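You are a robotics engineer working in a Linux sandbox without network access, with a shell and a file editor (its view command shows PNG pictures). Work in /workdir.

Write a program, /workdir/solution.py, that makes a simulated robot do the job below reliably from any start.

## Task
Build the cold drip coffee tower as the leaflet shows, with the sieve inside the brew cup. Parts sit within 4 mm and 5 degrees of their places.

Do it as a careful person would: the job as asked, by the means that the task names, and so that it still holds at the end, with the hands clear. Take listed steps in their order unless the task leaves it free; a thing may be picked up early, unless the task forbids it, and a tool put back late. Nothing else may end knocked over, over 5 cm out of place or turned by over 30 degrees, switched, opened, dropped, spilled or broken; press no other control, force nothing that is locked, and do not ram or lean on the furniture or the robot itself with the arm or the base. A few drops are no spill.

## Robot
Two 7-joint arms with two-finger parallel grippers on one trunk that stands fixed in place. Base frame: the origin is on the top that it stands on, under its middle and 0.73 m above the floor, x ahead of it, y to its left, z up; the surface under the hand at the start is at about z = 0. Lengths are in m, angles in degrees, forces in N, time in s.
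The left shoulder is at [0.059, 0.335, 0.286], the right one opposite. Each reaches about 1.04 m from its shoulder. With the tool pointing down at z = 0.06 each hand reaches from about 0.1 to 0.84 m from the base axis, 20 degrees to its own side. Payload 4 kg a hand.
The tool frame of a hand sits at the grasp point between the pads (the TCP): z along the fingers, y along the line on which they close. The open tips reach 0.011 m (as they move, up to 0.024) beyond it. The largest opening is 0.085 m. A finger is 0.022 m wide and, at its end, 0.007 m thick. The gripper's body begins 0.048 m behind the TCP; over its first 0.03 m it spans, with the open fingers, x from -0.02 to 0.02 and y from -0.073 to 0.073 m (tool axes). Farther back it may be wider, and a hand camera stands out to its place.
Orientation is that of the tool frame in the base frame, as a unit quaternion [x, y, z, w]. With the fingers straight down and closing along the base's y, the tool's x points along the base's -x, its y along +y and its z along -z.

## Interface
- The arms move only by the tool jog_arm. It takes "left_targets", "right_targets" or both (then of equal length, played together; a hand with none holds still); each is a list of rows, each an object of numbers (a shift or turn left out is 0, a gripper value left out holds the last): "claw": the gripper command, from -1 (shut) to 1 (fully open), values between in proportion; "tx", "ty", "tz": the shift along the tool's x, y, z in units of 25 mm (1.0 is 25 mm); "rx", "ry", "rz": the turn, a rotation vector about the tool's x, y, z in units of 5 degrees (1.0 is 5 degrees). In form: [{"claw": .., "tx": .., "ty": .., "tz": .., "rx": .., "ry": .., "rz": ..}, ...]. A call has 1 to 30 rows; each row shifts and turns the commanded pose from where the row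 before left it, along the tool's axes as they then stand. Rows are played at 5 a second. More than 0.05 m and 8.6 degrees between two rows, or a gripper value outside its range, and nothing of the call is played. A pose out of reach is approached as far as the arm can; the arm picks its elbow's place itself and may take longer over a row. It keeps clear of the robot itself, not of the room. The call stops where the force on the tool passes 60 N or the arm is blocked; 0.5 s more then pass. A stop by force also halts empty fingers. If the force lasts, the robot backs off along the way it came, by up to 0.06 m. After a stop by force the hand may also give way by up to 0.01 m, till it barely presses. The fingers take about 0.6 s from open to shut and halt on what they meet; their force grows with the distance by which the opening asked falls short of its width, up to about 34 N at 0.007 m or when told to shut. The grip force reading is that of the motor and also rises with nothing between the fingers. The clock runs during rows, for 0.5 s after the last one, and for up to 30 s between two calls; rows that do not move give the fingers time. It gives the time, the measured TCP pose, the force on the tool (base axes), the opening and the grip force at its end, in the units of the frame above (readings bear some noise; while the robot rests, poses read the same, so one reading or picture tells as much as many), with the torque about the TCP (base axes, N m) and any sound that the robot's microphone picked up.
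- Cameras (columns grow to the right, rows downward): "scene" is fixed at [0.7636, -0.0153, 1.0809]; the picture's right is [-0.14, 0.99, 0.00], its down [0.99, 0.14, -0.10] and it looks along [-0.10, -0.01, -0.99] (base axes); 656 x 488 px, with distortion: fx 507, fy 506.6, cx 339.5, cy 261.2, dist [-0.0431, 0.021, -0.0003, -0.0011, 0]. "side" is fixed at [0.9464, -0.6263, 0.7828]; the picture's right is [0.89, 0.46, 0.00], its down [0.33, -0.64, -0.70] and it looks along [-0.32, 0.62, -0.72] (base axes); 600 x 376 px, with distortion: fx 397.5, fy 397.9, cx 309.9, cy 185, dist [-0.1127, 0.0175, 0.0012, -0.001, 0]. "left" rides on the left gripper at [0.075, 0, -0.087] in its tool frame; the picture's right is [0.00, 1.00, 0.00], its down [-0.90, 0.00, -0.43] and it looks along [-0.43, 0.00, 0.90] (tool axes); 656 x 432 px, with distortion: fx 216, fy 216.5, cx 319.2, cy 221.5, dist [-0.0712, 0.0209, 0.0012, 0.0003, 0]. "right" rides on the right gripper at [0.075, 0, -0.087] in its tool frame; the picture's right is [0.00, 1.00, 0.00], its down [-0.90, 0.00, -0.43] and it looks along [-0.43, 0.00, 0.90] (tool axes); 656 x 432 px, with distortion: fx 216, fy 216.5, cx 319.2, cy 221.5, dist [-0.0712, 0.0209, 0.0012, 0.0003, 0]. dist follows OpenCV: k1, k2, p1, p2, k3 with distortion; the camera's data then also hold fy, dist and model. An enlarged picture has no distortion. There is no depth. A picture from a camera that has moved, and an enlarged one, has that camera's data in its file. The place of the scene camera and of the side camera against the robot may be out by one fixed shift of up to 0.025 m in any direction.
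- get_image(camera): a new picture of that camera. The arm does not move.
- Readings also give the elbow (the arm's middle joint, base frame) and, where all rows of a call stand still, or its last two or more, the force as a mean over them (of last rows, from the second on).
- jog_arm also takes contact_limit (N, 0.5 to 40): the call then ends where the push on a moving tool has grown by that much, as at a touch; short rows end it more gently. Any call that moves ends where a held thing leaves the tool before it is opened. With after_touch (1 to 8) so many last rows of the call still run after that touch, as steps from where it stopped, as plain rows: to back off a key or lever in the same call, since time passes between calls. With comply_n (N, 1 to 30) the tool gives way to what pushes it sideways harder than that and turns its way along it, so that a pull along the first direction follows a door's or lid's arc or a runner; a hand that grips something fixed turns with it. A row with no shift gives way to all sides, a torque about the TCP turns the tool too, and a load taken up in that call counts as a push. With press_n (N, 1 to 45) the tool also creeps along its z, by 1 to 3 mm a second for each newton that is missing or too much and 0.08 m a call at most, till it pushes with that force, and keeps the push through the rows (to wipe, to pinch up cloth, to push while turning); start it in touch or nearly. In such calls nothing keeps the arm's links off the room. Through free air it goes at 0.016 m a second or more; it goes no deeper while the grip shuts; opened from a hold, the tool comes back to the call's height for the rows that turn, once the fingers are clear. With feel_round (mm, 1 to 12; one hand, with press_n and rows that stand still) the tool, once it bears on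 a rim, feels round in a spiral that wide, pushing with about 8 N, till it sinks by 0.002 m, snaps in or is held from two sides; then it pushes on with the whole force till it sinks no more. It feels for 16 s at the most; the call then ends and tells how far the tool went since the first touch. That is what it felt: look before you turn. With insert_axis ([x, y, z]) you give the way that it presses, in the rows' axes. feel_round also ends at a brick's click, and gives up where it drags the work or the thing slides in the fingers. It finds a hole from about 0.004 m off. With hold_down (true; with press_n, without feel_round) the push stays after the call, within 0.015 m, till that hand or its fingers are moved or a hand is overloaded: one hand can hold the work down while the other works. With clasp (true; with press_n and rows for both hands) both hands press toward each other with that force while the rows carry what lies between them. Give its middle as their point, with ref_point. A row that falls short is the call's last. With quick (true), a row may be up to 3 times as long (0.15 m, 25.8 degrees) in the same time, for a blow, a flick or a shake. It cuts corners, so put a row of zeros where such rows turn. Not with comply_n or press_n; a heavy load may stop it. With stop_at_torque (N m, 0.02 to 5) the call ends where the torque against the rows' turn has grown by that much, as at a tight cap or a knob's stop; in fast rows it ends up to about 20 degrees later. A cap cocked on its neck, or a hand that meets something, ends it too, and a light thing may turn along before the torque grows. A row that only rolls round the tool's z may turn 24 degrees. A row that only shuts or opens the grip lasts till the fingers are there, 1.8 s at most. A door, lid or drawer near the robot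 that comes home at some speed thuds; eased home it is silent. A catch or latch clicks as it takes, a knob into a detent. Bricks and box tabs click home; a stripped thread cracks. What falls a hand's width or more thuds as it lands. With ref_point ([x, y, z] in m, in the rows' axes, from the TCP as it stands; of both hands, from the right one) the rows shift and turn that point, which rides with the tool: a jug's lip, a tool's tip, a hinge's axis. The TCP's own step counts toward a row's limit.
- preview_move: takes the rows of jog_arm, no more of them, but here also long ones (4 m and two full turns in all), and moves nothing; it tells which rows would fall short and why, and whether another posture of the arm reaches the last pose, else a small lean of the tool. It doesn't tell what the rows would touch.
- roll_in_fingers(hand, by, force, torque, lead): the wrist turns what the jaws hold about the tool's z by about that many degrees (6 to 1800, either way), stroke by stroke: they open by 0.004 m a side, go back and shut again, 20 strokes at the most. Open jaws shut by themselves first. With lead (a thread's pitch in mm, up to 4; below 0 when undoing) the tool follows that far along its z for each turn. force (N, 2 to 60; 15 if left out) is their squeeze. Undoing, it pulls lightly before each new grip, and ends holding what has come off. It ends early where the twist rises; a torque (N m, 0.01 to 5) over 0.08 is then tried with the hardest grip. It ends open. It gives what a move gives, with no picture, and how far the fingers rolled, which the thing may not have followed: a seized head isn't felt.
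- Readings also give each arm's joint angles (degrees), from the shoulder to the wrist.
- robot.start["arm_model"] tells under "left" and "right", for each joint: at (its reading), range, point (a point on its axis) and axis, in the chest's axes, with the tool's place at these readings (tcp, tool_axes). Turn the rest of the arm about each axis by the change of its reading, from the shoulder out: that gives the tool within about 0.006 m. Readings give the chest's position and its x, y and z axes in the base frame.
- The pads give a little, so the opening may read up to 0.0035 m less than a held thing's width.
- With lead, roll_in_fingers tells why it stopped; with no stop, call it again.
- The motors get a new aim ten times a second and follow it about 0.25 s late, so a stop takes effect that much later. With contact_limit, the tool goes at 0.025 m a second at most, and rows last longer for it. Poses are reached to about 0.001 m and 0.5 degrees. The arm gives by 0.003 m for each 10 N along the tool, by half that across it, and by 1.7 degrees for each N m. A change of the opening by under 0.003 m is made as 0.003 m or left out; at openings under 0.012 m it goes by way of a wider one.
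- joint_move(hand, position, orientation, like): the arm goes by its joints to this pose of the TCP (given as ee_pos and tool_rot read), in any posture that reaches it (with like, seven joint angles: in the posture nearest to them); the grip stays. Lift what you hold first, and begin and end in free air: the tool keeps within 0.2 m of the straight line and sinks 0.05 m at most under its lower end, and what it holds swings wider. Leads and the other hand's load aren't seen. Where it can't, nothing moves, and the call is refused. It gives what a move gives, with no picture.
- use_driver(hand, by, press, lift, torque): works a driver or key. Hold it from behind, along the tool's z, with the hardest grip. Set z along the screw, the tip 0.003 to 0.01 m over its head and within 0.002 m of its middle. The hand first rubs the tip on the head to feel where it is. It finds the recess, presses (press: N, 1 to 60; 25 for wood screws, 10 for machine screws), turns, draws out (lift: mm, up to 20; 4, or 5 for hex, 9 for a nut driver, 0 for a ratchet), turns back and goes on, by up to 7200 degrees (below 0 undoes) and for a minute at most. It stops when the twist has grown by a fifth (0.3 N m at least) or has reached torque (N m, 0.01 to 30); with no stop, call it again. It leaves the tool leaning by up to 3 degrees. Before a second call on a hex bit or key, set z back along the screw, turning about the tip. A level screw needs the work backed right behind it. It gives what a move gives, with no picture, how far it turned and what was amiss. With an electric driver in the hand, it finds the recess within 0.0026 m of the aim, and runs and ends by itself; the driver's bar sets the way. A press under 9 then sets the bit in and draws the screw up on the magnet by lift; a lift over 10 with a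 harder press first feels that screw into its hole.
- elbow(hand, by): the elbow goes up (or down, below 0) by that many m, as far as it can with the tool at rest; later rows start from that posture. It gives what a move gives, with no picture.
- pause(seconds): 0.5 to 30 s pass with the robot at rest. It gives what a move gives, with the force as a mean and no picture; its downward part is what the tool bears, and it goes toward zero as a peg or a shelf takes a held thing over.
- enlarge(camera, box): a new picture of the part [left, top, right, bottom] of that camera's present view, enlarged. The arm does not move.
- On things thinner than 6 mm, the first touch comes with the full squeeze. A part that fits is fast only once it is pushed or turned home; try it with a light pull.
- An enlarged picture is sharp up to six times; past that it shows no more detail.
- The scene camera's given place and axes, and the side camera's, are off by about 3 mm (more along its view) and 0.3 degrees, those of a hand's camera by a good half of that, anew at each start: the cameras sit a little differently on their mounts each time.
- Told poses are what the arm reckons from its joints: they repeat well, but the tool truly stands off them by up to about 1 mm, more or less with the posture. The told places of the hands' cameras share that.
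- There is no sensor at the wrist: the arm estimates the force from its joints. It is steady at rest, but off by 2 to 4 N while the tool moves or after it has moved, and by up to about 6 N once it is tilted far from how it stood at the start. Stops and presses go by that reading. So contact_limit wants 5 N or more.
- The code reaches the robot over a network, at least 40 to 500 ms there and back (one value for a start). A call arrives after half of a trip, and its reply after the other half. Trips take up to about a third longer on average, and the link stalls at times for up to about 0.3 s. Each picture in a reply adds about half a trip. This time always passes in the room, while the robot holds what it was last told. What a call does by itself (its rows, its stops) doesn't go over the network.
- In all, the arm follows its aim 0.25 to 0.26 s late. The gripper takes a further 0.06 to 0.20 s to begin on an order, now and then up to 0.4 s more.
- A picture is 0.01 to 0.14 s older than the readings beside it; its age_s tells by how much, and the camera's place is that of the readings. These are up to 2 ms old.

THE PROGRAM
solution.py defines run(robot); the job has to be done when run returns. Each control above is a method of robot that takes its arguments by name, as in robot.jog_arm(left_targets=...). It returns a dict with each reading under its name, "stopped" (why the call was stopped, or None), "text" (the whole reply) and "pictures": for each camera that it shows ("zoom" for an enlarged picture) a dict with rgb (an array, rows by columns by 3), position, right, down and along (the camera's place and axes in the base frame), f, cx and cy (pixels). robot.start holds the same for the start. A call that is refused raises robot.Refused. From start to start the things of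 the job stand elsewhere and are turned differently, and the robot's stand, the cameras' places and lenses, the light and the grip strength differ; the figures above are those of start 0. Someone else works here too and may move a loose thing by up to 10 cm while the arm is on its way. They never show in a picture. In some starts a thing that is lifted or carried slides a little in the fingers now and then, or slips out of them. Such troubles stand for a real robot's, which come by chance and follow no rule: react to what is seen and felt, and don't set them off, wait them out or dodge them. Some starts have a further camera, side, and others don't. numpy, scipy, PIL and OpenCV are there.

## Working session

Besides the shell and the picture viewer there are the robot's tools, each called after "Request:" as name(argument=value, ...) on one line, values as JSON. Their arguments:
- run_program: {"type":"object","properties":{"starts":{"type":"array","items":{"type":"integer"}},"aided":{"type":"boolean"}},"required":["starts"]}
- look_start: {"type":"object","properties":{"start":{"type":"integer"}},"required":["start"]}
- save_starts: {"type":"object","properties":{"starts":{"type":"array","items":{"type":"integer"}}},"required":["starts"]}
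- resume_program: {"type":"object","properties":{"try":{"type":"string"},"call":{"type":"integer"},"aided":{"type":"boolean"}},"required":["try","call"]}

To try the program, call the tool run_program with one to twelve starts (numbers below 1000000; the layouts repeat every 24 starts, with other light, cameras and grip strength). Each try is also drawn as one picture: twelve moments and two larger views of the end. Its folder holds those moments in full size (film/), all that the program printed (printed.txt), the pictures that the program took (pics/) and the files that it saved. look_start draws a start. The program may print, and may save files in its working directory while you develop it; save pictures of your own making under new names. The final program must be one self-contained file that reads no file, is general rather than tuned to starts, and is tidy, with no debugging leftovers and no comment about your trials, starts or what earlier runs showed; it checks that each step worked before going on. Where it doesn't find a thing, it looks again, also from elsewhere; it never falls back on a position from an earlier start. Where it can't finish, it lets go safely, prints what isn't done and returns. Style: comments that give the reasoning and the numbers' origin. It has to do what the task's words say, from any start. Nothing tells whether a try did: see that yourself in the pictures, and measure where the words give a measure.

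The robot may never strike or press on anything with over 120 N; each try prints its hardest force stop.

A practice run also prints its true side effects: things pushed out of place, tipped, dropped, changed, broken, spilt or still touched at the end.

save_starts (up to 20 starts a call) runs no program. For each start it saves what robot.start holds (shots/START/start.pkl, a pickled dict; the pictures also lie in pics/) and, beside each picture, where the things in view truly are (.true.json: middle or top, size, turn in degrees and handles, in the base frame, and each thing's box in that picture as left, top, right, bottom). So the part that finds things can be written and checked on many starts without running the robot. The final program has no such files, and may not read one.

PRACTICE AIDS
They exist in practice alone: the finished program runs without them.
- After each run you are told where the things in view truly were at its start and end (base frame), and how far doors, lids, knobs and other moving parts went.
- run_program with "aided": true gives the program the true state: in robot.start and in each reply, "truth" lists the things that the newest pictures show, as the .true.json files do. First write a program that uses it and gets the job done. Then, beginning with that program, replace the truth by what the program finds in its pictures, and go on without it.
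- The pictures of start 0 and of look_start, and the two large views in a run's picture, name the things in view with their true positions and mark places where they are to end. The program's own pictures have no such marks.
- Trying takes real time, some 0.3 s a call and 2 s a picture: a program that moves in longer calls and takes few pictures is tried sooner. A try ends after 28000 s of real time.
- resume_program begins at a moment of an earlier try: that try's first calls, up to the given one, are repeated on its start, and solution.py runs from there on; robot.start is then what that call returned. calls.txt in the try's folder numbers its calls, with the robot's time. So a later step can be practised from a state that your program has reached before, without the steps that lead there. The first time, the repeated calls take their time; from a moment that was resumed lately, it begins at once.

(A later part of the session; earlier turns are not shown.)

```bash
cd /workdir && cat src/c_vision.py
```

```text
# ---------------------------------------------------------------- seeing

DIRECTIONS = 8  # an edge's direction is told in steps of 22.5 degrees
MAT = 8 * MM  # about the level of the mat's top; the hands' cameras measure it
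COLOURS = ("dark", "light", "yellow", "grey", "brass", "blue", "black")


class Camera:
    """What is learnt about one camera: how it sits off its told place, and the mat's colour in it."""

    def __init__(self, robot, name):
        self.robot, self.name, self.lens = robot, name, robot.start["pictures"][name]
        self.size = np.array(self.lens["rgb"].shape[1::-1])
        self.error = np.zeros(6)  # shift and turn in the camera's own axes
        self.offset = np.zeros(3)  # shift in the base axes
        self.mat = None

    def look(self, eye, points=None, hands=()):
        """A view from the told pose eye that frames the points, or the whole picture."""
        low, high = np.zeros(2), self.size
        if points is not None:
            q = eye.shifted(self.offset).local(points)
            rays = np.clip(q[:, :2] / np.maximum(q[:, 2:], 0.02), -2, 2)
            square = dot(rays, rays)[:, None]
            k1, k2 = self.lens.get("dist", (0, 0))[:2]
            pixels = rays * (1 + k1 * square + k2 * square ** 2) * self.lens["f"] + (self.lens["cx"], self.lens["cy"])
            low, high = np.clip(pixels.min(0), 0, self.size), np.clip(pixels.max(0), 0, self.size)
            # Past six times there is no more detail, and a square frame keeps the scale moderate.
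            half = np.minimum(max(np.max(high - low), self.size[0] / 6), self.size) / 2
            middle = np.clip((low + high) / 2, half, self.size - half)
            low, high = middle - half, middle + half
        box = [int(value) for value in (*low, *high)]
        picture = self.robot.enlarge(camera=self.name, box=box)["pictures"]["zoom"]
        # A hand camera's told place is off the arm's by a shift that does not turn with the hand, so the arm's is used.
        return View(dict(picture, position=eye.p), self, hands)


class View:
    """An enlarged picture, which has no distortion, with the hands that may stand in front of things in it."""

    def __init__(self, picture, camera, hands=()):
        self.camera, self.hands = camera, list(hands)
        self.told = camera_pose(picture)
        self.shift = np.zeros(3)  # what this one picture is off by
        self.f, self.centre = picture["f"], np.array([picture["cx"], picture["cy"]])
        self.rgb = np.asarray(picture["rgb"], np.float32) / 255
        self.size = np.array(self.rgb.shape[1::-1])
        # The root evens out the contrast between the dark and the bright parts.
        self.tone = cv2.GaussianBlur(np.sqrt(self.rgb + 0.01), (0, 0), 0.8)
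        self.layers_at = {}

    @property
    def pose(self):
        error = self.camera.error
        return (self.told * Pose(error[:3], turn(error[3:]))).shifted(self.camera.offset + self.shift)

    def project(self, points):
        q = self.pose.local(points)
        return q[..., :2] / np.maximum(q[..., 2:], 1e-3) * self.f + self.centre

    def slopes(self, points, about):
        """Pixels that each point moves for a shift along each base axis and a turn about that point: N x 2 x 6."""
        pose = self.pose
        q = pose.local(points)
        depth = np.maximum(q[:, 2], 1e-3)[:, None, None]
        shifts = self.f / depth * (pose.R.T[None, :2] - q[:, :2, None] / depth * pose.R[:, 2])
        return np.concatenate([shifts, np.cross((points - about)[:, None], shifts)], 2)

    def scale(self, point):
        """Pixels per metre at that point."""
        return self.f / np.maximum(self.pose.local(point)[..., 2], 0.03)

    def on_level(self, pixels, z):
        """Where the rays through these pixels meet the level z."""
        pose = self.pose
        rays = np.c_[(pixels - self.centre) / self.f, np.ones(len(pixels))] @ pose.R.T
        return pose.p + rays * ((z - pose.p[2]) / np.minimum(rays[:, 2], -1e-3))[:, None]

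    def frames(self, points):
        pixels = self.project(points)
        return np.all((pixels > 3) & (pixels < self.size - 4), -1)

    def shows(self, points, blockers=()):
        return self.frames(points) & in_sight(points, self.pose.p, list(blockers) + self.hands)

    def marks(self, things, others, spacing):
        """Points and tangents along the visible edges of the things, so many pixels apart, or less on thin ones."""
        points, tangents = [], []
        for thing in things:
            step = min(spacing / self.scale(thing.middle), thing.shape.radius / 4)
            own = thing.shape.edges(thing.pose.local(self.pose.p), step)
            points.append(thing.pose.at(own[0]))
            tangents.append(own[1] @ thing.pose.R.T)
        points, tangents = np.concatenate(points), np.concatenate(tangents)
        seen = self.shows(points, list(things) + list(others))
        return points[seen], tangents[seen]

    def normals(self, points, tangents):
        along = unit(np.einsum("nij,nj->ni", self.slopes(points, points)[..., :3], tangents))
        return along[:, ::-1] * (1, -1)

    def layers(self, shrink):
        """Maps from 0 to 1, made so many times smaller: one for each edge direction, then one for each colour."""
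        if shrink not in self.layers_at:
            tone, rgb = (cv2.resize(image, None, fx=1 / shrink, fy=1 / shrink, interpolation=cv2.INTER_AREA)
                         for image in (self.tone, self.rgb))
            gx, gy = (cv2.Sobel(tone, cv2.CV_32F, *order) / 8 for order in ((1, 0), (0, 1)))
            c, s = (gx * gx - gy * gy).mean(2), 2 * (gx * gy).mean(2)
            power = np.hypot(c, s) + 1e-12
            strength = power / (power + (0.006 + 3 * np.median(power) ** 0.5) ** 2)
            maps = []
            for twice in np.arange(DIRECTIONS) * 2 * np.pi / DIRECTIONS:
                facing = np.maximum((c * np.cos(twice) + s * np.sin(twice)) / power, 0)
                maps.append(cv2.GaussianBlur((strength * facing ** 2).astype(np.float32), (0, 0), 0.7))
            # A blank border takes the points that a shift moves out of the picture.
            maps = np.stack(maps + colour_maps(rgb, self.camera.mat))
            self.layers_at[shrink] = np.pad(maps, ((0, 0), (1, 1), (1, 1)))
        return self.layers_at[shrink]

    def nearest_edges(self, pixels, normals, reach):
        """How many normals' lengths away the best edge within reach lies, and how clear it is, from 0 to 1."""
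        if len(pixels) == 0:
            return np.zeros(0), np.zeros(0)
        offsets = np.arange(-reach - 1, reach + 1.01, 0.5)
        line = pixels[:, None] + offsets[None, :, None] * normals[:, None]
        across = 0
        for side in (-1.2, 0, 1.2):
            at = (line + side * normals[:, None, ::-1] * (1, -1)).astype(np.float32)
            across = across + cv2.remap(self.tone, at[..., 0], at[..., 1], cv2.INTER_LINEAR,
                                        borderMode=cv2.BORDER_REPLICATE) / 3
        slope = np.sqrt(((across[:, 2:] - across[:, :-2]) ** 2).mean(2))
        before, here, after = slope[:, :-2], slope[:, 1:-1], slope[:, 2:]
        grain = 0.004 + 2 * np.percentile(slope, 10)
        clear = here ** 2 / (here ** 2 + grain ** 2) * ((here > before) & (here >= after))
        best = np.argmax(clear * np.sqrt(here) * np.exp(-(offsets[2:-2] / reach) ** 2 * 1.5), 1)
        pick = np.arange(len(pixels)), best
        bend = np.minimum(before[pick] - 2 * here[pick] + after[pick], -1e-9)
        return offsets[2:-2][best] + np.clip(0.25 * (before[pick] - after[pick]) / bend, -0.25, 0.25), clear[pick]

    def misses(self, points, tangents, about, reach):
        """For edge points: the steps to the real edge, their slopes for a twist, and a weight that spares outliers.

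        A step is a pixel, or 0.3 mm where that is more: no size here is known more closely.
        """
        normals = self.normals(points, tangents)
        step = np.maximum(self.scale(points) * 0.3 * MM, 1)[:, None]
        miss, clear = self.nearest_edges(self.project(points), normals * step, reach)
        slopes = np.einsum("ni,nij->nj", normals / step, self.slopes(points, about))
        return miss, slopes, clear * np.maximum(1 - (miss / reach) ** 2, 0) ** 2


def in_sight(points, eye, blockers):
    seen = np.ones(len(points), bool)
    for blocker in blockers:
        seen[seen] = ~blocker.blocks(points[seen], eye)
    return seen


def camera_pose(picture):
    axes = np.stack([picture[key] for key in ("right", "down", "along")], 1)
    return Pose(picture["position"], Rotation.from_matrix(axes).as_matrix())


def tints(rgb):
    """Log ratios of red and of blue to green, and log brightness: the first two hardly change with the light's strength."""
    logs = np.log(rgb + 0.03)
    return logs[..., 0] - logs[..., 1], logs[..., 2] - logs[..., 1], logs.max(-1)


def find_mat(view):
    """The mat's colour, and points all over it. It is the one large, pale green thing within the arms' reach."""
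    rgb = cv2.GaussianBlur(view.rgb, (0, 0), 1.5)
    points = view.on_level(np.argwhere(np.ones(rgb.shape[:2]))[:, ::-1], MAT).reshape(rgb.shape)
    red, blue, bright = tints(rgb)
    # A warm or cold light trades red for blue and leaves their sum alone: -0.16 on the mat, 0 on grey. Wood is redder.
    green = (red + blue < -0.08) & (red < 0.05) & (blue < 0) & (bright > np.log(0.25))
    green &= (np.abs(points[..., 0] - 0.6) < 0.35) & (np.abs(points[..., 1]) < 0.75)
    green = cv2.morphologyEx(green.astype(np.uint8), cv2.MORPH_OPEN, np.ones((3, 3)))
    count, labels, stats, _ = cv2.connectedComponentsWithStats(green)
    if count < 2:
        raise Trouble("the mat is not in sight")
    areas = stats[1:, cv2.CC_STAT_AREA]
    mat = np.isin(labels, 1 + np.flatnonzero(areas > 0.15 * areas.max()))
    return np.median(rgb[mat], 0), points[mat]


def colour_maps(rgb, mat):
    """How much each pixel looks like each of COLOURS, taken against the mat so that cast and exposure drop out."""
    def above(value, limit, width):
        return np.clip((value - limit) / width + 0.5, 0, 1)

    rgb = cv2.GaussianBlur(rgb, (0, 0), 0.6)
    red, blue, bright = (here - there for here, there in zip(tints(rgb), tints(mat)))
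    # Measured (warm, pink): steel and china (-0.04, 0.16), light wood (0.3 to 0.8, 0.05), dark wood (0.1 to 0.6, 0.25).
    warm, pink = red - blue, red + blue
    dim = above(-bright, 0.45, 0.4)
    yellow = above(warm, 0.17, 0.12) * above(-pink, -0.17, 0.08)
    grey = above(pink, 0.08, 0.06) * above(-np.abs(warm + 0.03), -0.13, 0.1) * above(bright, -0.9, 0.3)
    burnt = 0.8 * above(rgb[..., :2].min(-1), 0.97, 0.04)  # where red and green are both clipped, any bright thing may be
    light, grey = np.maximum(yellow, burnt), np.maximum(grey, burnt)
    maps = dict(dark=np.maximum(above(pink, 0.16, 0.06) * above(warm, 0.04, 0.08), above(warm, 0.1, 0.12) * dim), light=light,
                yellow=yellow, grey=grey, brass=np.maximum(light, grey), blue=above(-warm, 0.17, 0.16), black=dim)
    return [maps[name].astype(np.float32) for name in COLOURS]


class Template:
    """What things at about these poses look like in one view, to be scored at many twists."""

    def __init__(self, view, things, others, blur, coloured=False):
        about = things[0].middle
        shrink = max(1.0, round(2 * blur * view.scale(about)) / 2)
        self.layers = view.layers(shrink)
        points, tangents = view.marks(things, others, 3 * shrink)
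        normals = view.normals(points, tangents)
        self.layer = np.round(np.arctan2(normals[:, 1], normals[:, 0]) / np.pi * DIRECTIONS).astype(int) % DIRECTIONS
        self.count, self.weights = len(points), np.zeros(0)
        if coloured:
            spots, colours, self.weights = self.paint(view, things, others)
            points, self.layer = np.r_[points, spots], np.r_[self.layer, DIRECTIONS + colours]
        # The points as (column, row, 1) times their depth, which a small twist changes in proportion.
        lens = np.r_[np.c_[np.eye(2) * view.f, view.centre + 0.5 + shrink] / shrink, [UP]] @ view.pose.R.T
        self.points = (lens @ (points - view.pose.p).T).astype(np.float32)
        self.slopes = np.concatenate(np.broadcast_arrays(lens[:, None], np.cross(points - about, lens[:, None])), 2)

    @staticmethod
    def paint(view, things, others):
        """The first thing's visible spots of colour, their colours' numbers, and weights that average them."""
        thing = things[0]
        spots = thing.pose.at(np.concatenate([r * around(10) + UP * z for _, r, z in thing.shape.paint]))
        colours = np.repeat([COLOURS.index(colour) for colour, _, _ in thing.shape.paint], 10)
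        seen = view.shows(spots, [*things, *others])
        spots, colours, weights = spots[seen], colours[seen], np.full(seen.sum(), 1 / max(seen.sum(), 1))
        if thing.shape is RESERVOIR and seen.any():
            # Its glass is full of false edges; but nothing else is blue, so blue just outside it speaks against a pose.
            halo = thing.surroundings(9 * MM)[::3]
            rays = halo[:, None] + unit(view.pose.p - halo)[:, None] * np.arange(-100, 100, 5)[:, None] * MM
            halo = halo[thing.gap(rays).min(1) > 4 * MM]
            against = np.full(len(halo), -2 / max(len(halo), 1))
            return np.r_[spots, halo], np.r_[colours, [colours[0]] * len(halo)].astype(int), np.r_[weights, against]
        return spots, colours, weights

    def shares(self, twists):
        """For each twist, from 0 to 1: the share of the edges that are there, and how well the colours suit."""
        x, y, depth = self.points[:, None] + twists.astype(np.float32) @ np.swapaxes(self.slopes, 1, 2).astype(np.float32)
        height, width = self.layers.shape[1:]
        values = self.layers[self.layer, np.clip(y / depth, 0, height - 1).astype(np.int32),
                             np.clip(x / depth, 0, width - 1).astype(np.int32)]
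        colours = np.maximum(values[:, self.count:] @ self.weights, 0) if len(self.weights) else np.ones(len(twists))
        return values[:, :self.count].sum(1) / max(self.count, 12), 0.3 + 0.7 * colours

    def scores(self, twists):
        return np.concatenate([np.prod(self.shares(twists[first:first + 4000]), 0) for first in range(0, len(twists), 4000)])


def spans(shift, lean=(0, 0, 0), R=np.eye(3)):
    """Twists as columns: shifts (mm) along the axes of R and turns (degrees) about them, less those that are 0."""
    sizes = np.r_[np.multiply(shift, MM), np.multiply(lean, DEG)]
    return (np.kron(np.eye(2), R) * sizes)[:, sizes > 0]


def leeway(thing, shift, lean, spin=0):
    """Shifts along the base axes, leans across the thing's axis, and a spin about it if it has holes to show one."""
    return np.c_[spans(shift), spans((0, 0, 0), (lean, lean, spin if thing.shape.holes else 0), thing.pose.R)]


def lattice(free, step, size, most=np.inf):
    """Twists up to each column of free, spaced so that a thing of that size moves by step from one to the next."""
    lengths = norm(free[:3].T) + size * norm(free[3:].T)
    counts = np.minimum(np.round(lengths / step), most).astype(int)
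    lines = [np.arange(-count, count + 1) * step / length for count, length in zip(counts, lengths)]
    return np.stack(np.meshgrid(*lines), -1).reshape(-1, len(lines)) @ free.T


def peaks(views, things, others, free, coloured=False, count=1):
    """The things, moved together to each of the best few matches within free, sought from coarse to fine."""
    size = things[0].shape.bound

    def apart(twists):
        return norm(twists[:, :3]) + size * norm(twists[:, 3:])

    def rate(templates, twists):  # of equal matches the nearest wins
        return sum(template.scores(twists) * template.count ** 0.5 for template in templates) - 1e-3 * apart(twists)

    coarse = min(2.4 * MM, size / 18, apart(free.T).max() / 3)
    while np.prod(2 * np.round(apart(free.T) / coarse) + 1) > 30000:
        coarse *= 1.1
    twists = lattice(free, coarse, size)
    scores = rate([Template(view, things, others, coarse, coloured) for view in views], twists)
    for _ in range(count):
        best = twists[np.argmax(scores)]
        scores[apart(twists - best) < 3.5 * coarse] = -1
        found, blur = things, coarse
        while True:
            found = [thing.twisted(best, found[0].middle) for thing in found]
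            if blur < 0.7 * MM:
                break
            blur *= 0.6
            templates = [Template(view, found, others, blur, coloured) for view in views]
            best, steps = np.zeros(6), lattice(free, blur, size, 1)
            for _ in range(3):
                best = best + steps[np.argmax(rate(templates, best + steps))]
        yield found


def search(views, things, others, free):
    return next(peaks(views, things, others, free))


def spun(views, things, others):
    """The things, turned together about the first one's axis to where its three holes match best."""
    first = things[0]
    options = [[thing.twisted(np.r_[0, 0, 0, first.pose.axis * spin * DEG], first.middle) for thing in things]
               for spin in range(-60, 60, 2)]
    scores = [sum(Template(view, option, others, MM).scores(np.zeros((1, 6)))[0] for view in views) for option in options]
    return options[np.argmax(scores)]


def refine(views, things, others, free, reaches=(4, 3, 2, 2)):
    """The twist about the first thing's middle that lays the edges on those seen. free's columns are likely twists."""
    about = things[0].middle
    marks = [view.marks(things, others, 5) for view in views]
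    amounts = np.zeros(free.shape[1])
    for reach in reaches:
        move = Pose(np.zeros(3)).twisted(free @ amounts, about)
        normal, right = np.eye(len(amounts)), -amounts
        for view, (points, tangents) in zip(views, marks):
            miss, slopes, weights = view.misses(move.at(points), tangents @ move.R.T, about, reach)
            weighted = (slopes @ free).T * discounted(weights)
            normal, right = normal + weighted @ slopes @ free, right + weighted @ miss
        amounts = amounts + np.linalg.solve(normal, right)
    return free @ amounts


def discounted(weights):
    """Points along one outline err together, so a view counts as 30 independent points of 0.5 px at the most."""
    return weights * min(1, 30 / max(weights.sum(), 1)) / 0.5 ** 2


def agreement(views, things, others):
    """The share of the visible edges that are found where they should be."""
    found = np.concatenate([view.misses(*view.marks(things, others, 5), things[0].middle, 2.5)[2] for view in views])
    return found.sum() / max(len(found), 25)


def locate_together(views, things, others, coarse, fine, coloured=False, count=3, trust=0.04):
    """The things as they fit the views best, sought within coarse and then fitted within fine, and their agreement.

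    Unless another pose agrees better by more than trust, they are taken to be about where they were expected.
    """
    fits = []
    for start in [things, *peaks(views, things, others, coarse, coloured, count)]:
        twist = refine(views, start, others, fine)
        found = [thing.twisted(twist, start[0].middle) for thing in start]
        fits.append((found, agreement(views, found, others)))
    return max(fits, key=lambda fit: fit[1] + trust * (fit is fits[0]))


def locate(views, thing, *rest, **options):
    (found,), value = locate_together(views, [thing], *rest, **options)
    return found, value


def right_way_round(views, thing, others):
    """The lying thing, or the same end for end: its long body fits either way, so its brass tip has to tell."""
    def evidence(one):
        r, z = one.shape.tip
        spots = one.pose.at(np.concatenate([r * around(12) + UP * (z + along * MM) for along in (-2, 0, 2)]))
        total = 0
        for view in views:
            column, row = view.project(spots[view.shows(spots, [one, *others])]).round().astype(int).T + 1
            # Gleams leave about 0.7 of a real tip yellow, and a hidden one counts neither way.
            total += np.sum(view.layers(1.0)[DIRECTIONS + COLOURS.index("yellow"), row, column] - 0.4)
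        return total

    return max(thing, thing.reversed(), key=evidence) if thing.shape.tip else thing


def calibrate(views, thing, free):
    """Fits a hand camera's error, and the thing's pose, to views of it from several sides.

    The camera is told to within about 2.5 mm and 0.2 degrees, and the arm adds some tenths of a mm at each posture.
    """
    camera, about = views[0].camera, thing.middle
    mount, wobble = np.diag([2.5 * MM] * 3 + [0.2 * DEG] * 3), 0.4 * MM
    count = free.shape[1]
    amounts = np.zeros(count + 6 + 3 * len(views))
    for step, reach in enumerate((2, 5, 3, 2, 2)):
        now = thing.twisted(free @ amounts[:count], about)
        normal, right = np.eye(len(amounts)), -amounts
        for index, view in enumerate(views):
            own = slice(count + 6 + 3 * index, count + 9 + 3 * index)
            view.shift = wobble * amounts[own]
            points, tangents = view.marks([now], (), 5)
            miss, slopes, weights = view.misses(points, tangents, about, reach)
            eye, shift = view.pose, slopes[:, :3]
            if step == 0:  # too far out as yet to tell which edge is which, so the match as a whole leads
                miss = shift @ (search([view], [now], (), spans((10, 10, 0)))[0].middle - now.middle)
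                weights = np.ones(len(miss))
            rows = np.zeros((len(miss), len(amounts)))
            rows[:, :count] = slopes @ free
            rows[:, count:count + 6] = -np.c_[shift @ eye.R, np.cross(points - eye.p, shift) @ eye.R] @ mount
            rows[:, own] = -shift * wobble
            weighted = rows.T * discounted(weights)
            normal, right = normal + weighted @ rows, right + weighted @ miss
        amounts = amounts + np.linalg.solve(normal, right)
        camera.error = mount @ amounts[count:count + 6]
    return thing.twisted(free @ amounts[:count], about)
```

```bash
cd /workdir && cat src/d_arm.py src/e_table.py
```

```text
# ---------------------------------------------------------------- the arms

DOWN = np.diag([-1.0, 1.0, -1.0])  # the tool pointing straight down
WIDEST = 85 * MM
ELBOW_UP = [-27, 13, 0, 85, 0, 82, 58]  # either arm's joint angles when it is parked with the elbow straight up


def fingertip(opening):
    """How far the fingertips stand beyond the TCP: 11 mm when open, 24 mm when shut, on links 57.5 mm long."""
    return 11 * MM + np.sqrt((57.5 * MM) ** 2 - (opening / 2 - 5.5 * MM) ** 2) - 44 * MM


@functools.cache
def hand_boxes(opening):
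    """Low and high corners (tool frame) of boxes round the hand. The fingers' are tight, the others have 3 mm to spare."""
    half, end = opening / 2 / MM, fingertip(opening) / MM
    finger = [((-11, half, end - 37.5), (11, half + 7.5, end)),
              ((-7, half + 7.5, end - 37.5), (7, half + 13.5, end - 6)),
              ((-20, half, -48), (20, half + 33, end - 37.5)),
              ((-20, half, -48), (20, half / 2 + 52, end - 55))]
    other = [((x0, -y1, z0), (x1, -y0, z1)) for (x0, y0, z0), (x1, y1, z1) in finger]
    knuckles = 67 + half * 9 / 42.5  # they draw in as the fingers shut
    palm, wrist = ((-23, -knuckles, -95), (23, knuckles, -47)), ((-58, -50, -360), (50, 50, -88))
    camera = ((30, -30, -115), (97, 30, -76))
    return np.array(finger + other + [palm, wrist, camera]) * MM


@functools.cache
def hand_skin(opening):
    """Points on the faces of those boxes, closest together on the smallest."""
    points = []
    for low, high in hand_boxes(opening):
        spacing = np.clip(np.prod(high - low) ** (1 / 3) / 4, 5 * MM, 18 * MM)
        lines = [np.linspace(a, b, 2 + int((b - a) / spacing)) for a, b in zip(low, high)]
        block = np.stack(np.meshgrid(*lines), -1).reshape(-1, 3)
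        points.append(block[np.any(np.isclose(block, low) | np.isclose(block, high), 1)])
    return np.concatenate(points)


class Hand:
    """A hand at one moment, as something that hides things and is to be kept off."""

    def __init__(self, pose, opening):
        self.pose = pose
        boxes = hand_boxes(round(float(np.clip(opening, 0, WIDEST)), 3))
        self.low, self.high = boxes[:, 0] - 2 * MM, boxes[:, 1] + 2 * MM

    def blocks(self, points, eye):
        p, way = self.pose.local(points)[:, None], ((eye - points) @ self.pose.R)[:, None] + 1e-12
        crossings = np.sort([(self.low - p) / way, (self.high - p) / way], 0)
        enter, leave = crossings[0].max(-1), crossings[1].min(-1)
        # A box that the ray leaves only beyond the eye is the camera's own housing.
        return np.any((enter < leave) & (leave > 0) & (leave < 1), 1)

    def gap(self, points):
        """The distance from a sausage that holds the whole hand and wrist."""
        q = self.pose.local(points)
        return norm(q - UP * np.clip(q[..., 2:], -0.3, -0.06)) - 0.11


class Arm:
    """One arm with its hand and camera. Its poses are the told ones plus the offset that the camera has shown."""

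    def __init__(self, robot, name, readings):
        self.robot, self.name, self.readings = robot, name, readings
        self.side = 1 if name == "left" else -1
        self.camera = Camera(robot, name)
        self.mount = self.pose.inverse() * camera_pose(self.camera.lens)
        model = robot.start["arm_model"][name]
        chest = Pose(readings["chest position"], np.transpose(readings["chest axes"]))
        first, second, _, elbow, _, wrist, _, tcp = chest.at([*model["point"], model["tcp"]])
        self.shoulder = np.r_[first[:2], second[2]]
        self.upper, self.fore, self.beyond = norm(elbow - second), norm(wrist - elbow), norm(tcp - wrist)
        self.load = None  # the thing held,
        self.in_hand = None  # its pose in the tool frame,
        self.held_width = None  # and the opening read on it

    @property
    def pose(self):
        return Pose(self.readings[self.name + "_ee_pos"] + self.camera.offset,
                    Rotation.from_quat(self.readings[self.name + "_tool_rot"]).as_matrix())

    @property
    def opening(self):
        return self.readings[self.name + "_gripper_width"]

    @property
    def hand(self):
        return Hand(self.pose, self.opening)

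    @property
    def skin(self):
        """Points on the hand and its load, in the tool frame."""
        skin = hand_skin(round(float(np.clip(self.opening, 0, WIDEST)), 3))
        return np.r_[skin, self.in_hand.at(self.load.shape.skin)] if self.load else skin

    def look(self, points, hands=()):
        return self.camera.look((self.pose * self.mount).shifted(-self.camera.offset), points, [self.hand, *hands])

    def pinched(self, thing):
        """The thing as flat pads hold a round part: its axis midway between them and square to their closing line."""
        if thing.shape.holes:
            return thing
        held = self.pose.inverse() * thing.pose
        pinch = held.p + held.axis * dot(UP * 12 * MM - held.p, held.axis)
        twist = np.r_[0, -pinch[1], 0, swing(held.axis, held.axis * (1, 0, 1))]
        return Thing(thing.shape, self.pose * held.twisted(twist, pinch))

    def wrist_line(self, tool):
        """The distance and way from the shoulder to the wrist, and the ways up and to the left across that line."""
        line = tool.p - tool.axis * self.beyond - self.shoulder
        way = unit(line)
        high = unit(UP - way * way[..., 2:])
        return norm(line), way, high, np.cross(high, way)

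    @property
    def swivel(self):
        """How far the elbow is turned from its top about that line."""
        _, _, high, left = self.wrist_line(self.pose)
        elbow = self.readings[self.name + "_elbow"] - self.shoulder
        return np.arctan2(elbow @ left, elbow @ high)

    def forearm(self, tool):
        """The wrist's distance, the forearm's way and the elbow's hinge at these tool poses, with the present swivel."""
        reach, way, high, left = self.wrist_line(tool)
        bulge = np.cos(self.swivel) * high + np.sin(self.swivel) * left
        cosine = np.clip((self.fore ** 2 - self.upper ** 2 + reach ** 2) / (2 * reach * self.fore), -1, 1)[..., None]
        return reach, cosine * way - np.sqrt(1 - cosine ** 2) * bulge, np.cross(bulge, way)

    def cloud(self, tool, skin):
        """For each tool pose, the points of skin, followed by points round the forearm, which is about 90 mm thick."""
        _, way, hinge = self.forearm(tool)
        forearm = Pose(tool.p - tool.axis * self.beyond, np.stack([hinge, np.cross(way, hinge), way], -1))
        sleeve = np.concatenate([45 * MM * around(12) - UP * back for back in np.linspace(0, self.fore, 12)])
        return np.concatenate([tool.at(skin), forearm.at(sleeve)], -2)

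    def posture(self, tool):
        """The wrist's distance and its three angles at these tool poses."""
        reach, way, hinge = self.forearm(tool)
        sweep = np.arctan2(dot(tool.axis, hinge), dot(tool.axis, np.cross(hinge, way)))
        roll = np.arctan2(-dot(way, tool.R[..., 1]), dot(way, tool.R[..., 0]))
        return reach, sweep, angle(way, tool.axis), roll

    def strain(self, tool):
        """0 where the arm is at ease and 1 where plans end; the joints' limits and the straight wrist lie at 1.5 or more."""
        reach, sweep, bend, roll = self.posture(tool)
        longest = self.upper + self.fore
        return np.max([0 * reach, (reach - longest + 0.075) / 0.05, (0.36 - reach) / 0.06, (np.abs(sweep) / DEG - 90) / 40,
                       (bend / DEG - 96) / 14, (35 - bend / DEG) / 15, (np.abs(roll) / DEG - 105) / 45], 0)

    def line(self, a, b, stride, ease=False):
        """Poses from a straight to b, rolling the way round on which the last joint does not pass its stop."""
        lean = swing(a.axis, b.axis)
        roll = turn_between(turn(lean) @ a.R, b.R)[2]
        roll += 2 * np.pi * np.round((self.posture(b)[3] - self.posture(a)[3] - roll) / (2 * np.pi))
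        steps = [1.0] * int(np.ceil(max(norm(b.p - a.p) / stride, np.hypot(norm(lean), roll) / (8 * DEG), 0.5)))
        if ease and len(steps) > 1:
            steps = [0.25, 0.6, *steps[1:], 0.6, 0.25]
        shares = (np.cumsum([0, *steps]) / sum(steps))[:, None]
        return Pose(a.p + shares * (b.p - a.p), turn(shares * lean) @ a.R @ turn(shares * roll * UP))

    def check_load(self):
        """The fingers close in when the load is gone, but also when it has slid to where it is thinner."""
        self.load.pose = self.pose * self.in_hand
        if self.opening < max(self.held_width - 6 * MM, self.held_width / 2):
            self.readings.update(self.robot.pause(seconds=1))
            if self.opening < 2 * MM:
                lost, self.load = self.load, None
                raise Slipped(lost, "slipped out of the fingers")
            # It has sunk by a pad's length or so, and must not be taken to hang higher than it does.
            self.load.pose = self.load.pose.shifted(-UP * 25 * MM)
            self.in_hand, self.held_width = self.pose.inverse() * self.load.pose, self.opening
            raise Trouble(f"the {self.load.shape.name} has slid far in the fingers")

    def jog(self, rows, **options):
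        """Plays the rows. Tells why they were stopped, if they were."""
        for first in range(0, len(rows), 30):
            self.readings.update(self.robot.jog_arm(**{self.name + "_targets": rows[first:first + 30]}, **options))
            if self.load:
                self.check_load()
            if "thud" in self.readings["text"]:
                raise Upset("something was heard to fall")
            if self.readings["stopped"]:
                return self.readings["stopped"]
        return None

    def rows(self, goal, stride, ease):
        poses = self.line(self.pose, goal, stride, ease)
        shifts = np.einsum("ni,nij->nj", np.diff(poses.p, axis=0), poses.R[:-1]) / (25 * MM)
        turns = turn_between(poses.R[:-1], poses.R[1:]) / (5 * DEG)
        return [dict(zip(("tx", "ty", "tz", "rx", "ry", "rz"), map(float, row))) for row in np.c_[shifts, turns]]

    def move(self, goal, stride=40 * MM, within=6 * MM):
        """Goes straight through free air, and makes up what is left while that is more than within."""
        for _ in range(3):
            stopped = self.jog(self.rows(goal, stride, True) + [{}])
            if stopped:
                raise Upset(f"the {self.name} arm was stopped: {stopped}")
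            left = norm(self.pose.p - goal.p) + 0.08 * norm(turn_between(self.pose.R, goal.R))
            if left < within:
                return
        if left > within + 3 * MM:
            raise Trouble(f"the {self.name} arm does not reach {np.round(goal.p, 3)}")

    def raise_elbow(self):
        """The elbow drifts out as the hand is turned, till the wrist meets a stop or the forearm lies low over the mat."""
        if abs(self.swivel) > 12 * DEG:
            with contextlib.suppress(self.robot.Refused):  # plans then go by the elbow as it is
                self.readings.update(self.robot.elbow(hand=self.name, by=0.3))

    def unwind(self, goal):
        """If the shoulder or the wrist stands the other way round, where it soon meets a stop, goes there by the joints."""
        angles = self.readings[self.name + "_joint angles"]
        if abs(angles[0]) > 90 or min(angles[1], angles[5]) < 0:
            with contextlib.suppress(self.robot.Refused):  # it is tried again whenever the arm is parked
                self.readings.update(self.robot.joint_move(
                    hand=self.name, position=(goal.p - self.camera.offset).tolist(),
                    orientation=Rotation.from_matrix(goal.R).as_quat().tolist(), like=ELBOW_UP))

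    def feel(self, goal, stride):
        """Goes slowly and stops at a touch; 7 N is just over what the force reading may err by. Tells the way left."""
        self.jog(self.rows(goal, stride, False), contact_limit=7)
        return norm(self.pose.p - goal.p)

    def grip(self, opening):
        self.jog([{"claw": float(np.clip(2 * opening / WIDEST - 1, -1, 1))}])


# ---------------------------------------------------------------- what is where

KIT = [RING] * 2 + [RESERVOIR, CARAFE, CUP, DISH, LID, SIEVE] + [LONG_POST] * 3 + [SHORT_POST] * 3 + [ROD]
TILE = 120 * MM  # a part looks much the same anywhere within a square this wide
STRAY = 0.1  # how far beyond the mat a missing part is sought
SURE, LIKELY = 0.45, 0.3  # likeness at which a part counts as found anywhere, and where it is expected
SEATED = 0.35  # and in the tower, where a part scores 0.43 or more, and its empty place up to 0.26


def likeness(views, thing, others):
    colours = [Template(view, [thing], others, MM, True).shares(np.zeros((1, 6)))[1][0] for view in views]
    return agreement(views, [thing], others) * np.mean(colours)


def best_view(views, point):
    return min(views, key=lambda view: np.max(np.abs(view.project(point) / view.size - 0.5)))


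class Table:
    """The tower as far as it is built, the loose parts, and what they are laid out on."""

    def __init__(self):
        self.seated = {}  # for each step that is done, its part; 0 is the base
        self.loose, self.fixtures = [], []
        self.mirages = []  # finds that a closer look has not borne out
        self.lost = {}  # for a shape, where a part of it was last seen
        self.last_view, self.last_parts = None, []  # the scene when all parts were last accounted for
        self.changes = None  # which of its pixels may now show a lost part
        self.stand = None
        self.mat = None  # low and high corner
        self.level = MAT
        self.back = 0.0  # the x behind which the leaflet may stand
        self.foot = None  # the middle of the base itself, which the play of the upper storeys does not move

    @property
    def tower(self):
        return [self.seated[step] for step in sorted(self.seated)]

    @property
    def deck(self):
        """The middle of the tower's highest floor, where a part that slips out over the tower may come to lie."""
        floor = [part for part in self.tower if part.shape.holes][-1]
        return floor.pose.at(UP * floor.shape.faces[1])

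    def on_deck(self, point):
        return bool(self.seated) and norm((point - self.deck)[:2]) < RING.radius and point[2] > self.deck[2] - 10 * MM

    def level_under(self, point):
        return self.deck[2] if self.on_deck(point) else self.level

    def begin(self, base):
        self.seated, self.foot = {0: base}, base.middle
        # The leaflet's board stands behind the mat, 0.13 m or more from the base's middle.
        self.back, self.level = base.pose.p[0] - 0.13, base.pose.p[2]

    def things(self, *without):
        return [thing for thing in self.tower + self.loose + self.fixtures if thing not in without]

    def missing(self):
        shapes = list(KIT)
        for thing in self.tower[1:] + self.loose:
            shapes.remove(thing.shape)
        return shapes

    def seat(self, step, thing):
        self.loose.remove(thing)
        self.seated[step] = thing

    def lose(self, thing):
        self.seated = {step: part for step, part in self.seated.items() if part is not thing}
        self.loose = [part for part in self.loose if part is not thing]
        self.lost[thing.shape] = thing.middle

    def places(self, margin):
        """The middles of the tiles that cover the mat and a margin round it."""
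        low, high = self.mat
        counts = np.ceil(((high - low)[:2] + 2 * margin) / TILE).astype(int)
        lines = [(a + b) / 2 + TILE * (np.arange(count) - (count - 1) / 2) for a, b, count in zip(low, high, counts)]
        return [np.array([x, y, self.level]) for x in lines[0] for y in lines[1]]

    def remember(self, view):
        self.last_view, self.last_parts = view, [Thing(part.shape, part.pose) for part in self.loose]

    def changes_in(self, view):
        """A lost part can only be where the scene looks different than it last did, or where it was itself."""
        if self.last_view is None:
            return None
        # In the blurred root of the brightness the grain stays under 0.02, and the glass of the carafe makes 0.04.
        exposure = np.median(self.last_view.tone / view.tone, (0, 1))
        difference = np.abs(cv2.GaussianBlur(view.tone * exposure - self.last_view.tone, (0, 0), 0.8)).max(2)
        changes = (difference > 0.03).astype(np.uint8)
        for part in self.last_parts:
            if part.shape in self.missing() and not any(map(part.matches, self.tower + self.loose)):
                cv2.fillConvexPoly(changes, cv2.convexHull(view.project(part.skin).astype(np.int32)), 1)
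        return changes

    def credit(self, thing, shifts=np.zeros((1, 3))):
        """How far a find at each of the shifts is to be believed, from 0 to 1: wood's edges look much like parts."""
        # A part is moved by 0.1 m at most, and one that falls seldom rolls much farther.
        away = norm((thing.middle + shifts - self.lost.get(thing.shape, thing.middle + shifts))[:, :2])
        credit = np.interp(away, (0.15, 0.3), (1, 0.7))
        if self.changes is not None:
            skin = thing.skin
            pixels = self.last_view.project(shifts[:, None] + skin[::len(skin) // 24]).round().astype(int)
            column, row = np.moveaxis(np.clip(pixels, 0, self.last_view.size - 1), -1, 0)
            credit *= np.interp(self.changes[row, column].mean(1), (0.2, 0.7), (0.3, 1))
        return credit

    def move_tower(self, found, slid):
        """Takes over the poses found for the tower's parts. Unless it has slid, they only tell how its top stands."""
        for thing, there in zip(self.tower, found):
            thing.pose = there.pose
        if slid:
            self.foot = self.tower[0].middle

    def off_leaflet(self, points):
        """The distance from the leaflet's board, which leans back and is 0.27 m high."""
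        return np.maximum((points[..., 0] - self.back + 0.5 * points[..., 2]) * 0.9, points[..., 2] - 0.28)

    def clearance(self, clouds, without=(), hand=None):
        """The least distance of each cloud of points from the things, the leaflet and another hand."""
        points = clouds.reshape(-1, 3)
        gaps = np.minimum(self.off_leaflet(points), Shape.BORDER)
        if hand:
            gaps = np.minimum(gaps, hand.gap(points))
        low, high = points.min(0), points.max(0)
        for thing in self.things(*without):
            first, last = thing.box(Shape.BORDER)
            if np.all(first < high) and np.all(last > low):
                near = np.flatnonzero((points[:, 2] < last[2]) & (points[:, 1] > first[1]) & (points[:, 1] < last[1]))
                gaps[near] = np.minimum(gaps[near], thing.gap(points[near]))
        return gaps.reshape(clouds.shape[:-1]).min(-1)

    def awkwardness(self, points):
        """How far the points lie from where the hand has room: off the tower and the leaflet, within reach, on the mat."""
        cramped = np.maximum(0.2 - norm((points - self.foot)[..., :2]), 0)
        astray = norm((points - np.clip(points, *self.mat))[..., :2])
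        return 2 * cramped + np.maximum(np.abs(points[..., 0] - self.foot[0]) - 0.07, 0) + 10 * astray

    def has_room(self, thing, *without):
        """Whether the thing can be there, given what is known; a fit may be some millimetres out."""
        skin, bottom = thing.skin, thing.skin[:, 2].min()
        if self.on_deck(thing.middle):
            borne = min(part.gap(skin).min() for part in self.tower) < 5 * MM
        else:
            borne = -8 * MM < bottom - self.level < 25 * MM  # by the mat, a fixture or the base's rim
        # A part may stand in a fixture or on the deck, and the leaflet is full of pictures of the parts.
        others = [other for other in self.things(*without) if thing.shape is STAND or other not in self.fixtures]
        skin = skin[skin[:, 2] > bottom + 5 * MM * self.on_deck(thing.middle) - MM]
        return borne and self.off_leaflet(thing.middle) > 0 and all(
            np.mean(other.gap(skin) < 1 * MM) < 0.15 and other.gap(thing.middle) > -3 * MM
            and norm(other.middle - thing.middle) > 15 * MM for other in others)

    def confirm(self, views, things):
        """Follows the things where they have shifted a little. Returns those that should be in sight and are not."""
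        absent = []
        for thing in things:
            view, others = best_view(views, thing.middle), self.things(thing)
            if view.shows(thing.skin, others).mean() < 0.4 or view.frames(thing.skin).mean() < 0.9:
                continue
            found, _ = locate([view], thing, others, spans((7, 7, 0)), spans((2, 2, 1), (1, 1, 0)), True, 1)
            if likeness([view], found, others) < LIKELY:
                absent.append(thing)
            elif thing.upright:
                thing.pose = thing.pose.shifted((found.middle - thing.middle) * (1, 1, 0))
        return absent

    def guesses(self, shape, views, places, tilt):
        """The best rough matches of the shape, tilted so far in any direction, in the tiles round the places."""
        blur, half = 3 * MM, TILE / 2
        if not tilt:  # seen end on, a post shows little but its small top, and its side changes fast from place to place
            blur, half = np.clip(shape.radius / 8, 1.3 * MM, 2.5 * MM), TILE / 4
            places = [place + half * np.sign(corner) for place in places for corner in around(4, 45 * DEG)]
        shifts = lattice(spans((half / MM, half / MM, 0)), blur, 0)
        sway = np.sin(tilt) * max(shape.height / 2, shape.radius)
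        axes = around(1 + int(sway * np.pi / blur / 1.4)) * np.sin(tilt) + UP * np.cos(tilt)
        found = []
        for place in places:
            view = best_view(views, place)
            spots = place + shifts[:, :3] + UP * shape.radius
            colours = view.layers(2.0)[[DIRECTIONS + COLOURS.index(colour) for colour, _, _ in shape.paint]].max(0)
            pixels = np.clip((view.project(spots) / 2).astype(int) + 1, 0, np.array(colours.shape[::-1]) - 1)
            if tilt and np.sum(in_sight(spots[colours[pixels[:, 1], pixels[:, 0]] > 0.5], view.pose.p, self.things())) < 5:
                continue
            for axis in axes:
                thing = Thing(shape, shape.resting(place, axis, place[2]))
                credit = self.credit(thing, shifts[:, :3])
                near, credit = shifts[credit > LIKELY], credit[credit > LIKELY]
                if len(near) == 0:
                    continue
                scores = Template(view, [thing], (), blur, True).scores(near) * credit
                for _ in range(3):
                    best = np.argmax(scores)
                    found.append((scores[best], Thing(shape, thing.pose.shifted(near[best, :3])), view))
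                    scores[norm(near - near[best]) < 7 * blur] = 0
        return sorted(found, key=lambda guess: -guess[0])

    def fit(self, view, thing, tilt):
        """Fits a rough match closely. One picture hardly tells height or tilt, so what lies flat is kept level."""
        others, shape, level = self.tower + self.loose, thing.shape, self.level_under(thing.middle)
        if tilt == shape.lies:
            coarse, fine = spans((4, 4, 0), (0, 0, 12)), spans((2, 2, 0), (0, 0, 4))
        elif tilt % 180:
            coarse, fine = leeway(thing, (4, 4, 0), 12), leeway(thing, (2, 2, 10), 4, 1)
        else:
            coarse, fine = spans((4, 4, 0)), leeway(thing, (2, 2, 10 if shape.holes else 2), 0, 1)
        thing, _ = locate([view], thing, others, coarse, fine, True, 1)
        if tilt % 180 and (turned := right_way_round([view], thing, others)) is not thing:
            thing, _ = locate([view], turned, others, coarse, fine, True, 1)
        if shape.holes:
            thing, = spun([view], [thing], others)
            thing = thing.twisted(refine([view], [thing], others, fine), thing.middle)
        sunk = max(shape.resting(thing.middle, thing.pose.axis, level).p[2] - thing.pose.p[2], 0)
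        sight = view.pose.p - thing.middle
        return Thing(shape, thing.pose.shifted(sight * sunk / sight[2]))

    def find(self, shape, views, places, fallen=False):
        """The matches of the shape that are not parts known already, each with its likeness, the best first."""
        tilts = {0: 1.0}  # and how far each is believed; the steep ones are for a part that leans on something
        if fallen:
            tilts.update({25: 0.8} if shape.holes else {**dict.fromkeys((25, 54, 78, 102, 180), 0.8), shape.lies: 1.0})
        found = []
        for tilt, belief in tilts.items():
            tried = []
            for _, thing, view in self.guesses(shape, views, places, tilt * DEG):
                if any(map(thing.matches, tried)) or not self.has_room(thing):
                    continue
                tried.append(thing)
                thing = self.fit(view, thing, tilt)
                value = likeness([view], thing, self.tower + self.loose) * self.credit(thing)[0] * belief
                if self.has_room(thing):
                    found.append((thing, value * 0.7 ** sum(map(thing.matches, self.mirages))))
                if len(tried) == (6 if tilt else 12):
                    break
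        return sorted(found, key=lambda match: -match[1])

    def find_standing(self, shape, views, least=SURE):
        """The best match of the shape upright on the mat, if it is good enough."""
        return next((thing for thing, value in self.find(shape, views, self.places(0)) if value > least), None)

    def gather(self, views):
        """Finds the parts as they are laid out. What each stands in or on stays there when the part is taken."""
        def under(shapes):
            return [Thing(shapes[thing.shape], Pose(thing.pose.p).raised_to(self.level))
                    for thing in self.loose if thing.shape in shapes and thing.upright]

        for shape in self.missing():
            self.loose += filter(None, [self.find_standing(shape, views)])
        self.fixtures = under({LONG_POST: RACK, SHORT_POST: PEG, ROD: BLOCK, RING: BARS})
        # The stand shows only where the reservoir is off it.
        self.stand = self.find_standing(STAND, views)
        self.fixtures += [self.stand] if self.stand else under({RESERVOIR: STAND})
```

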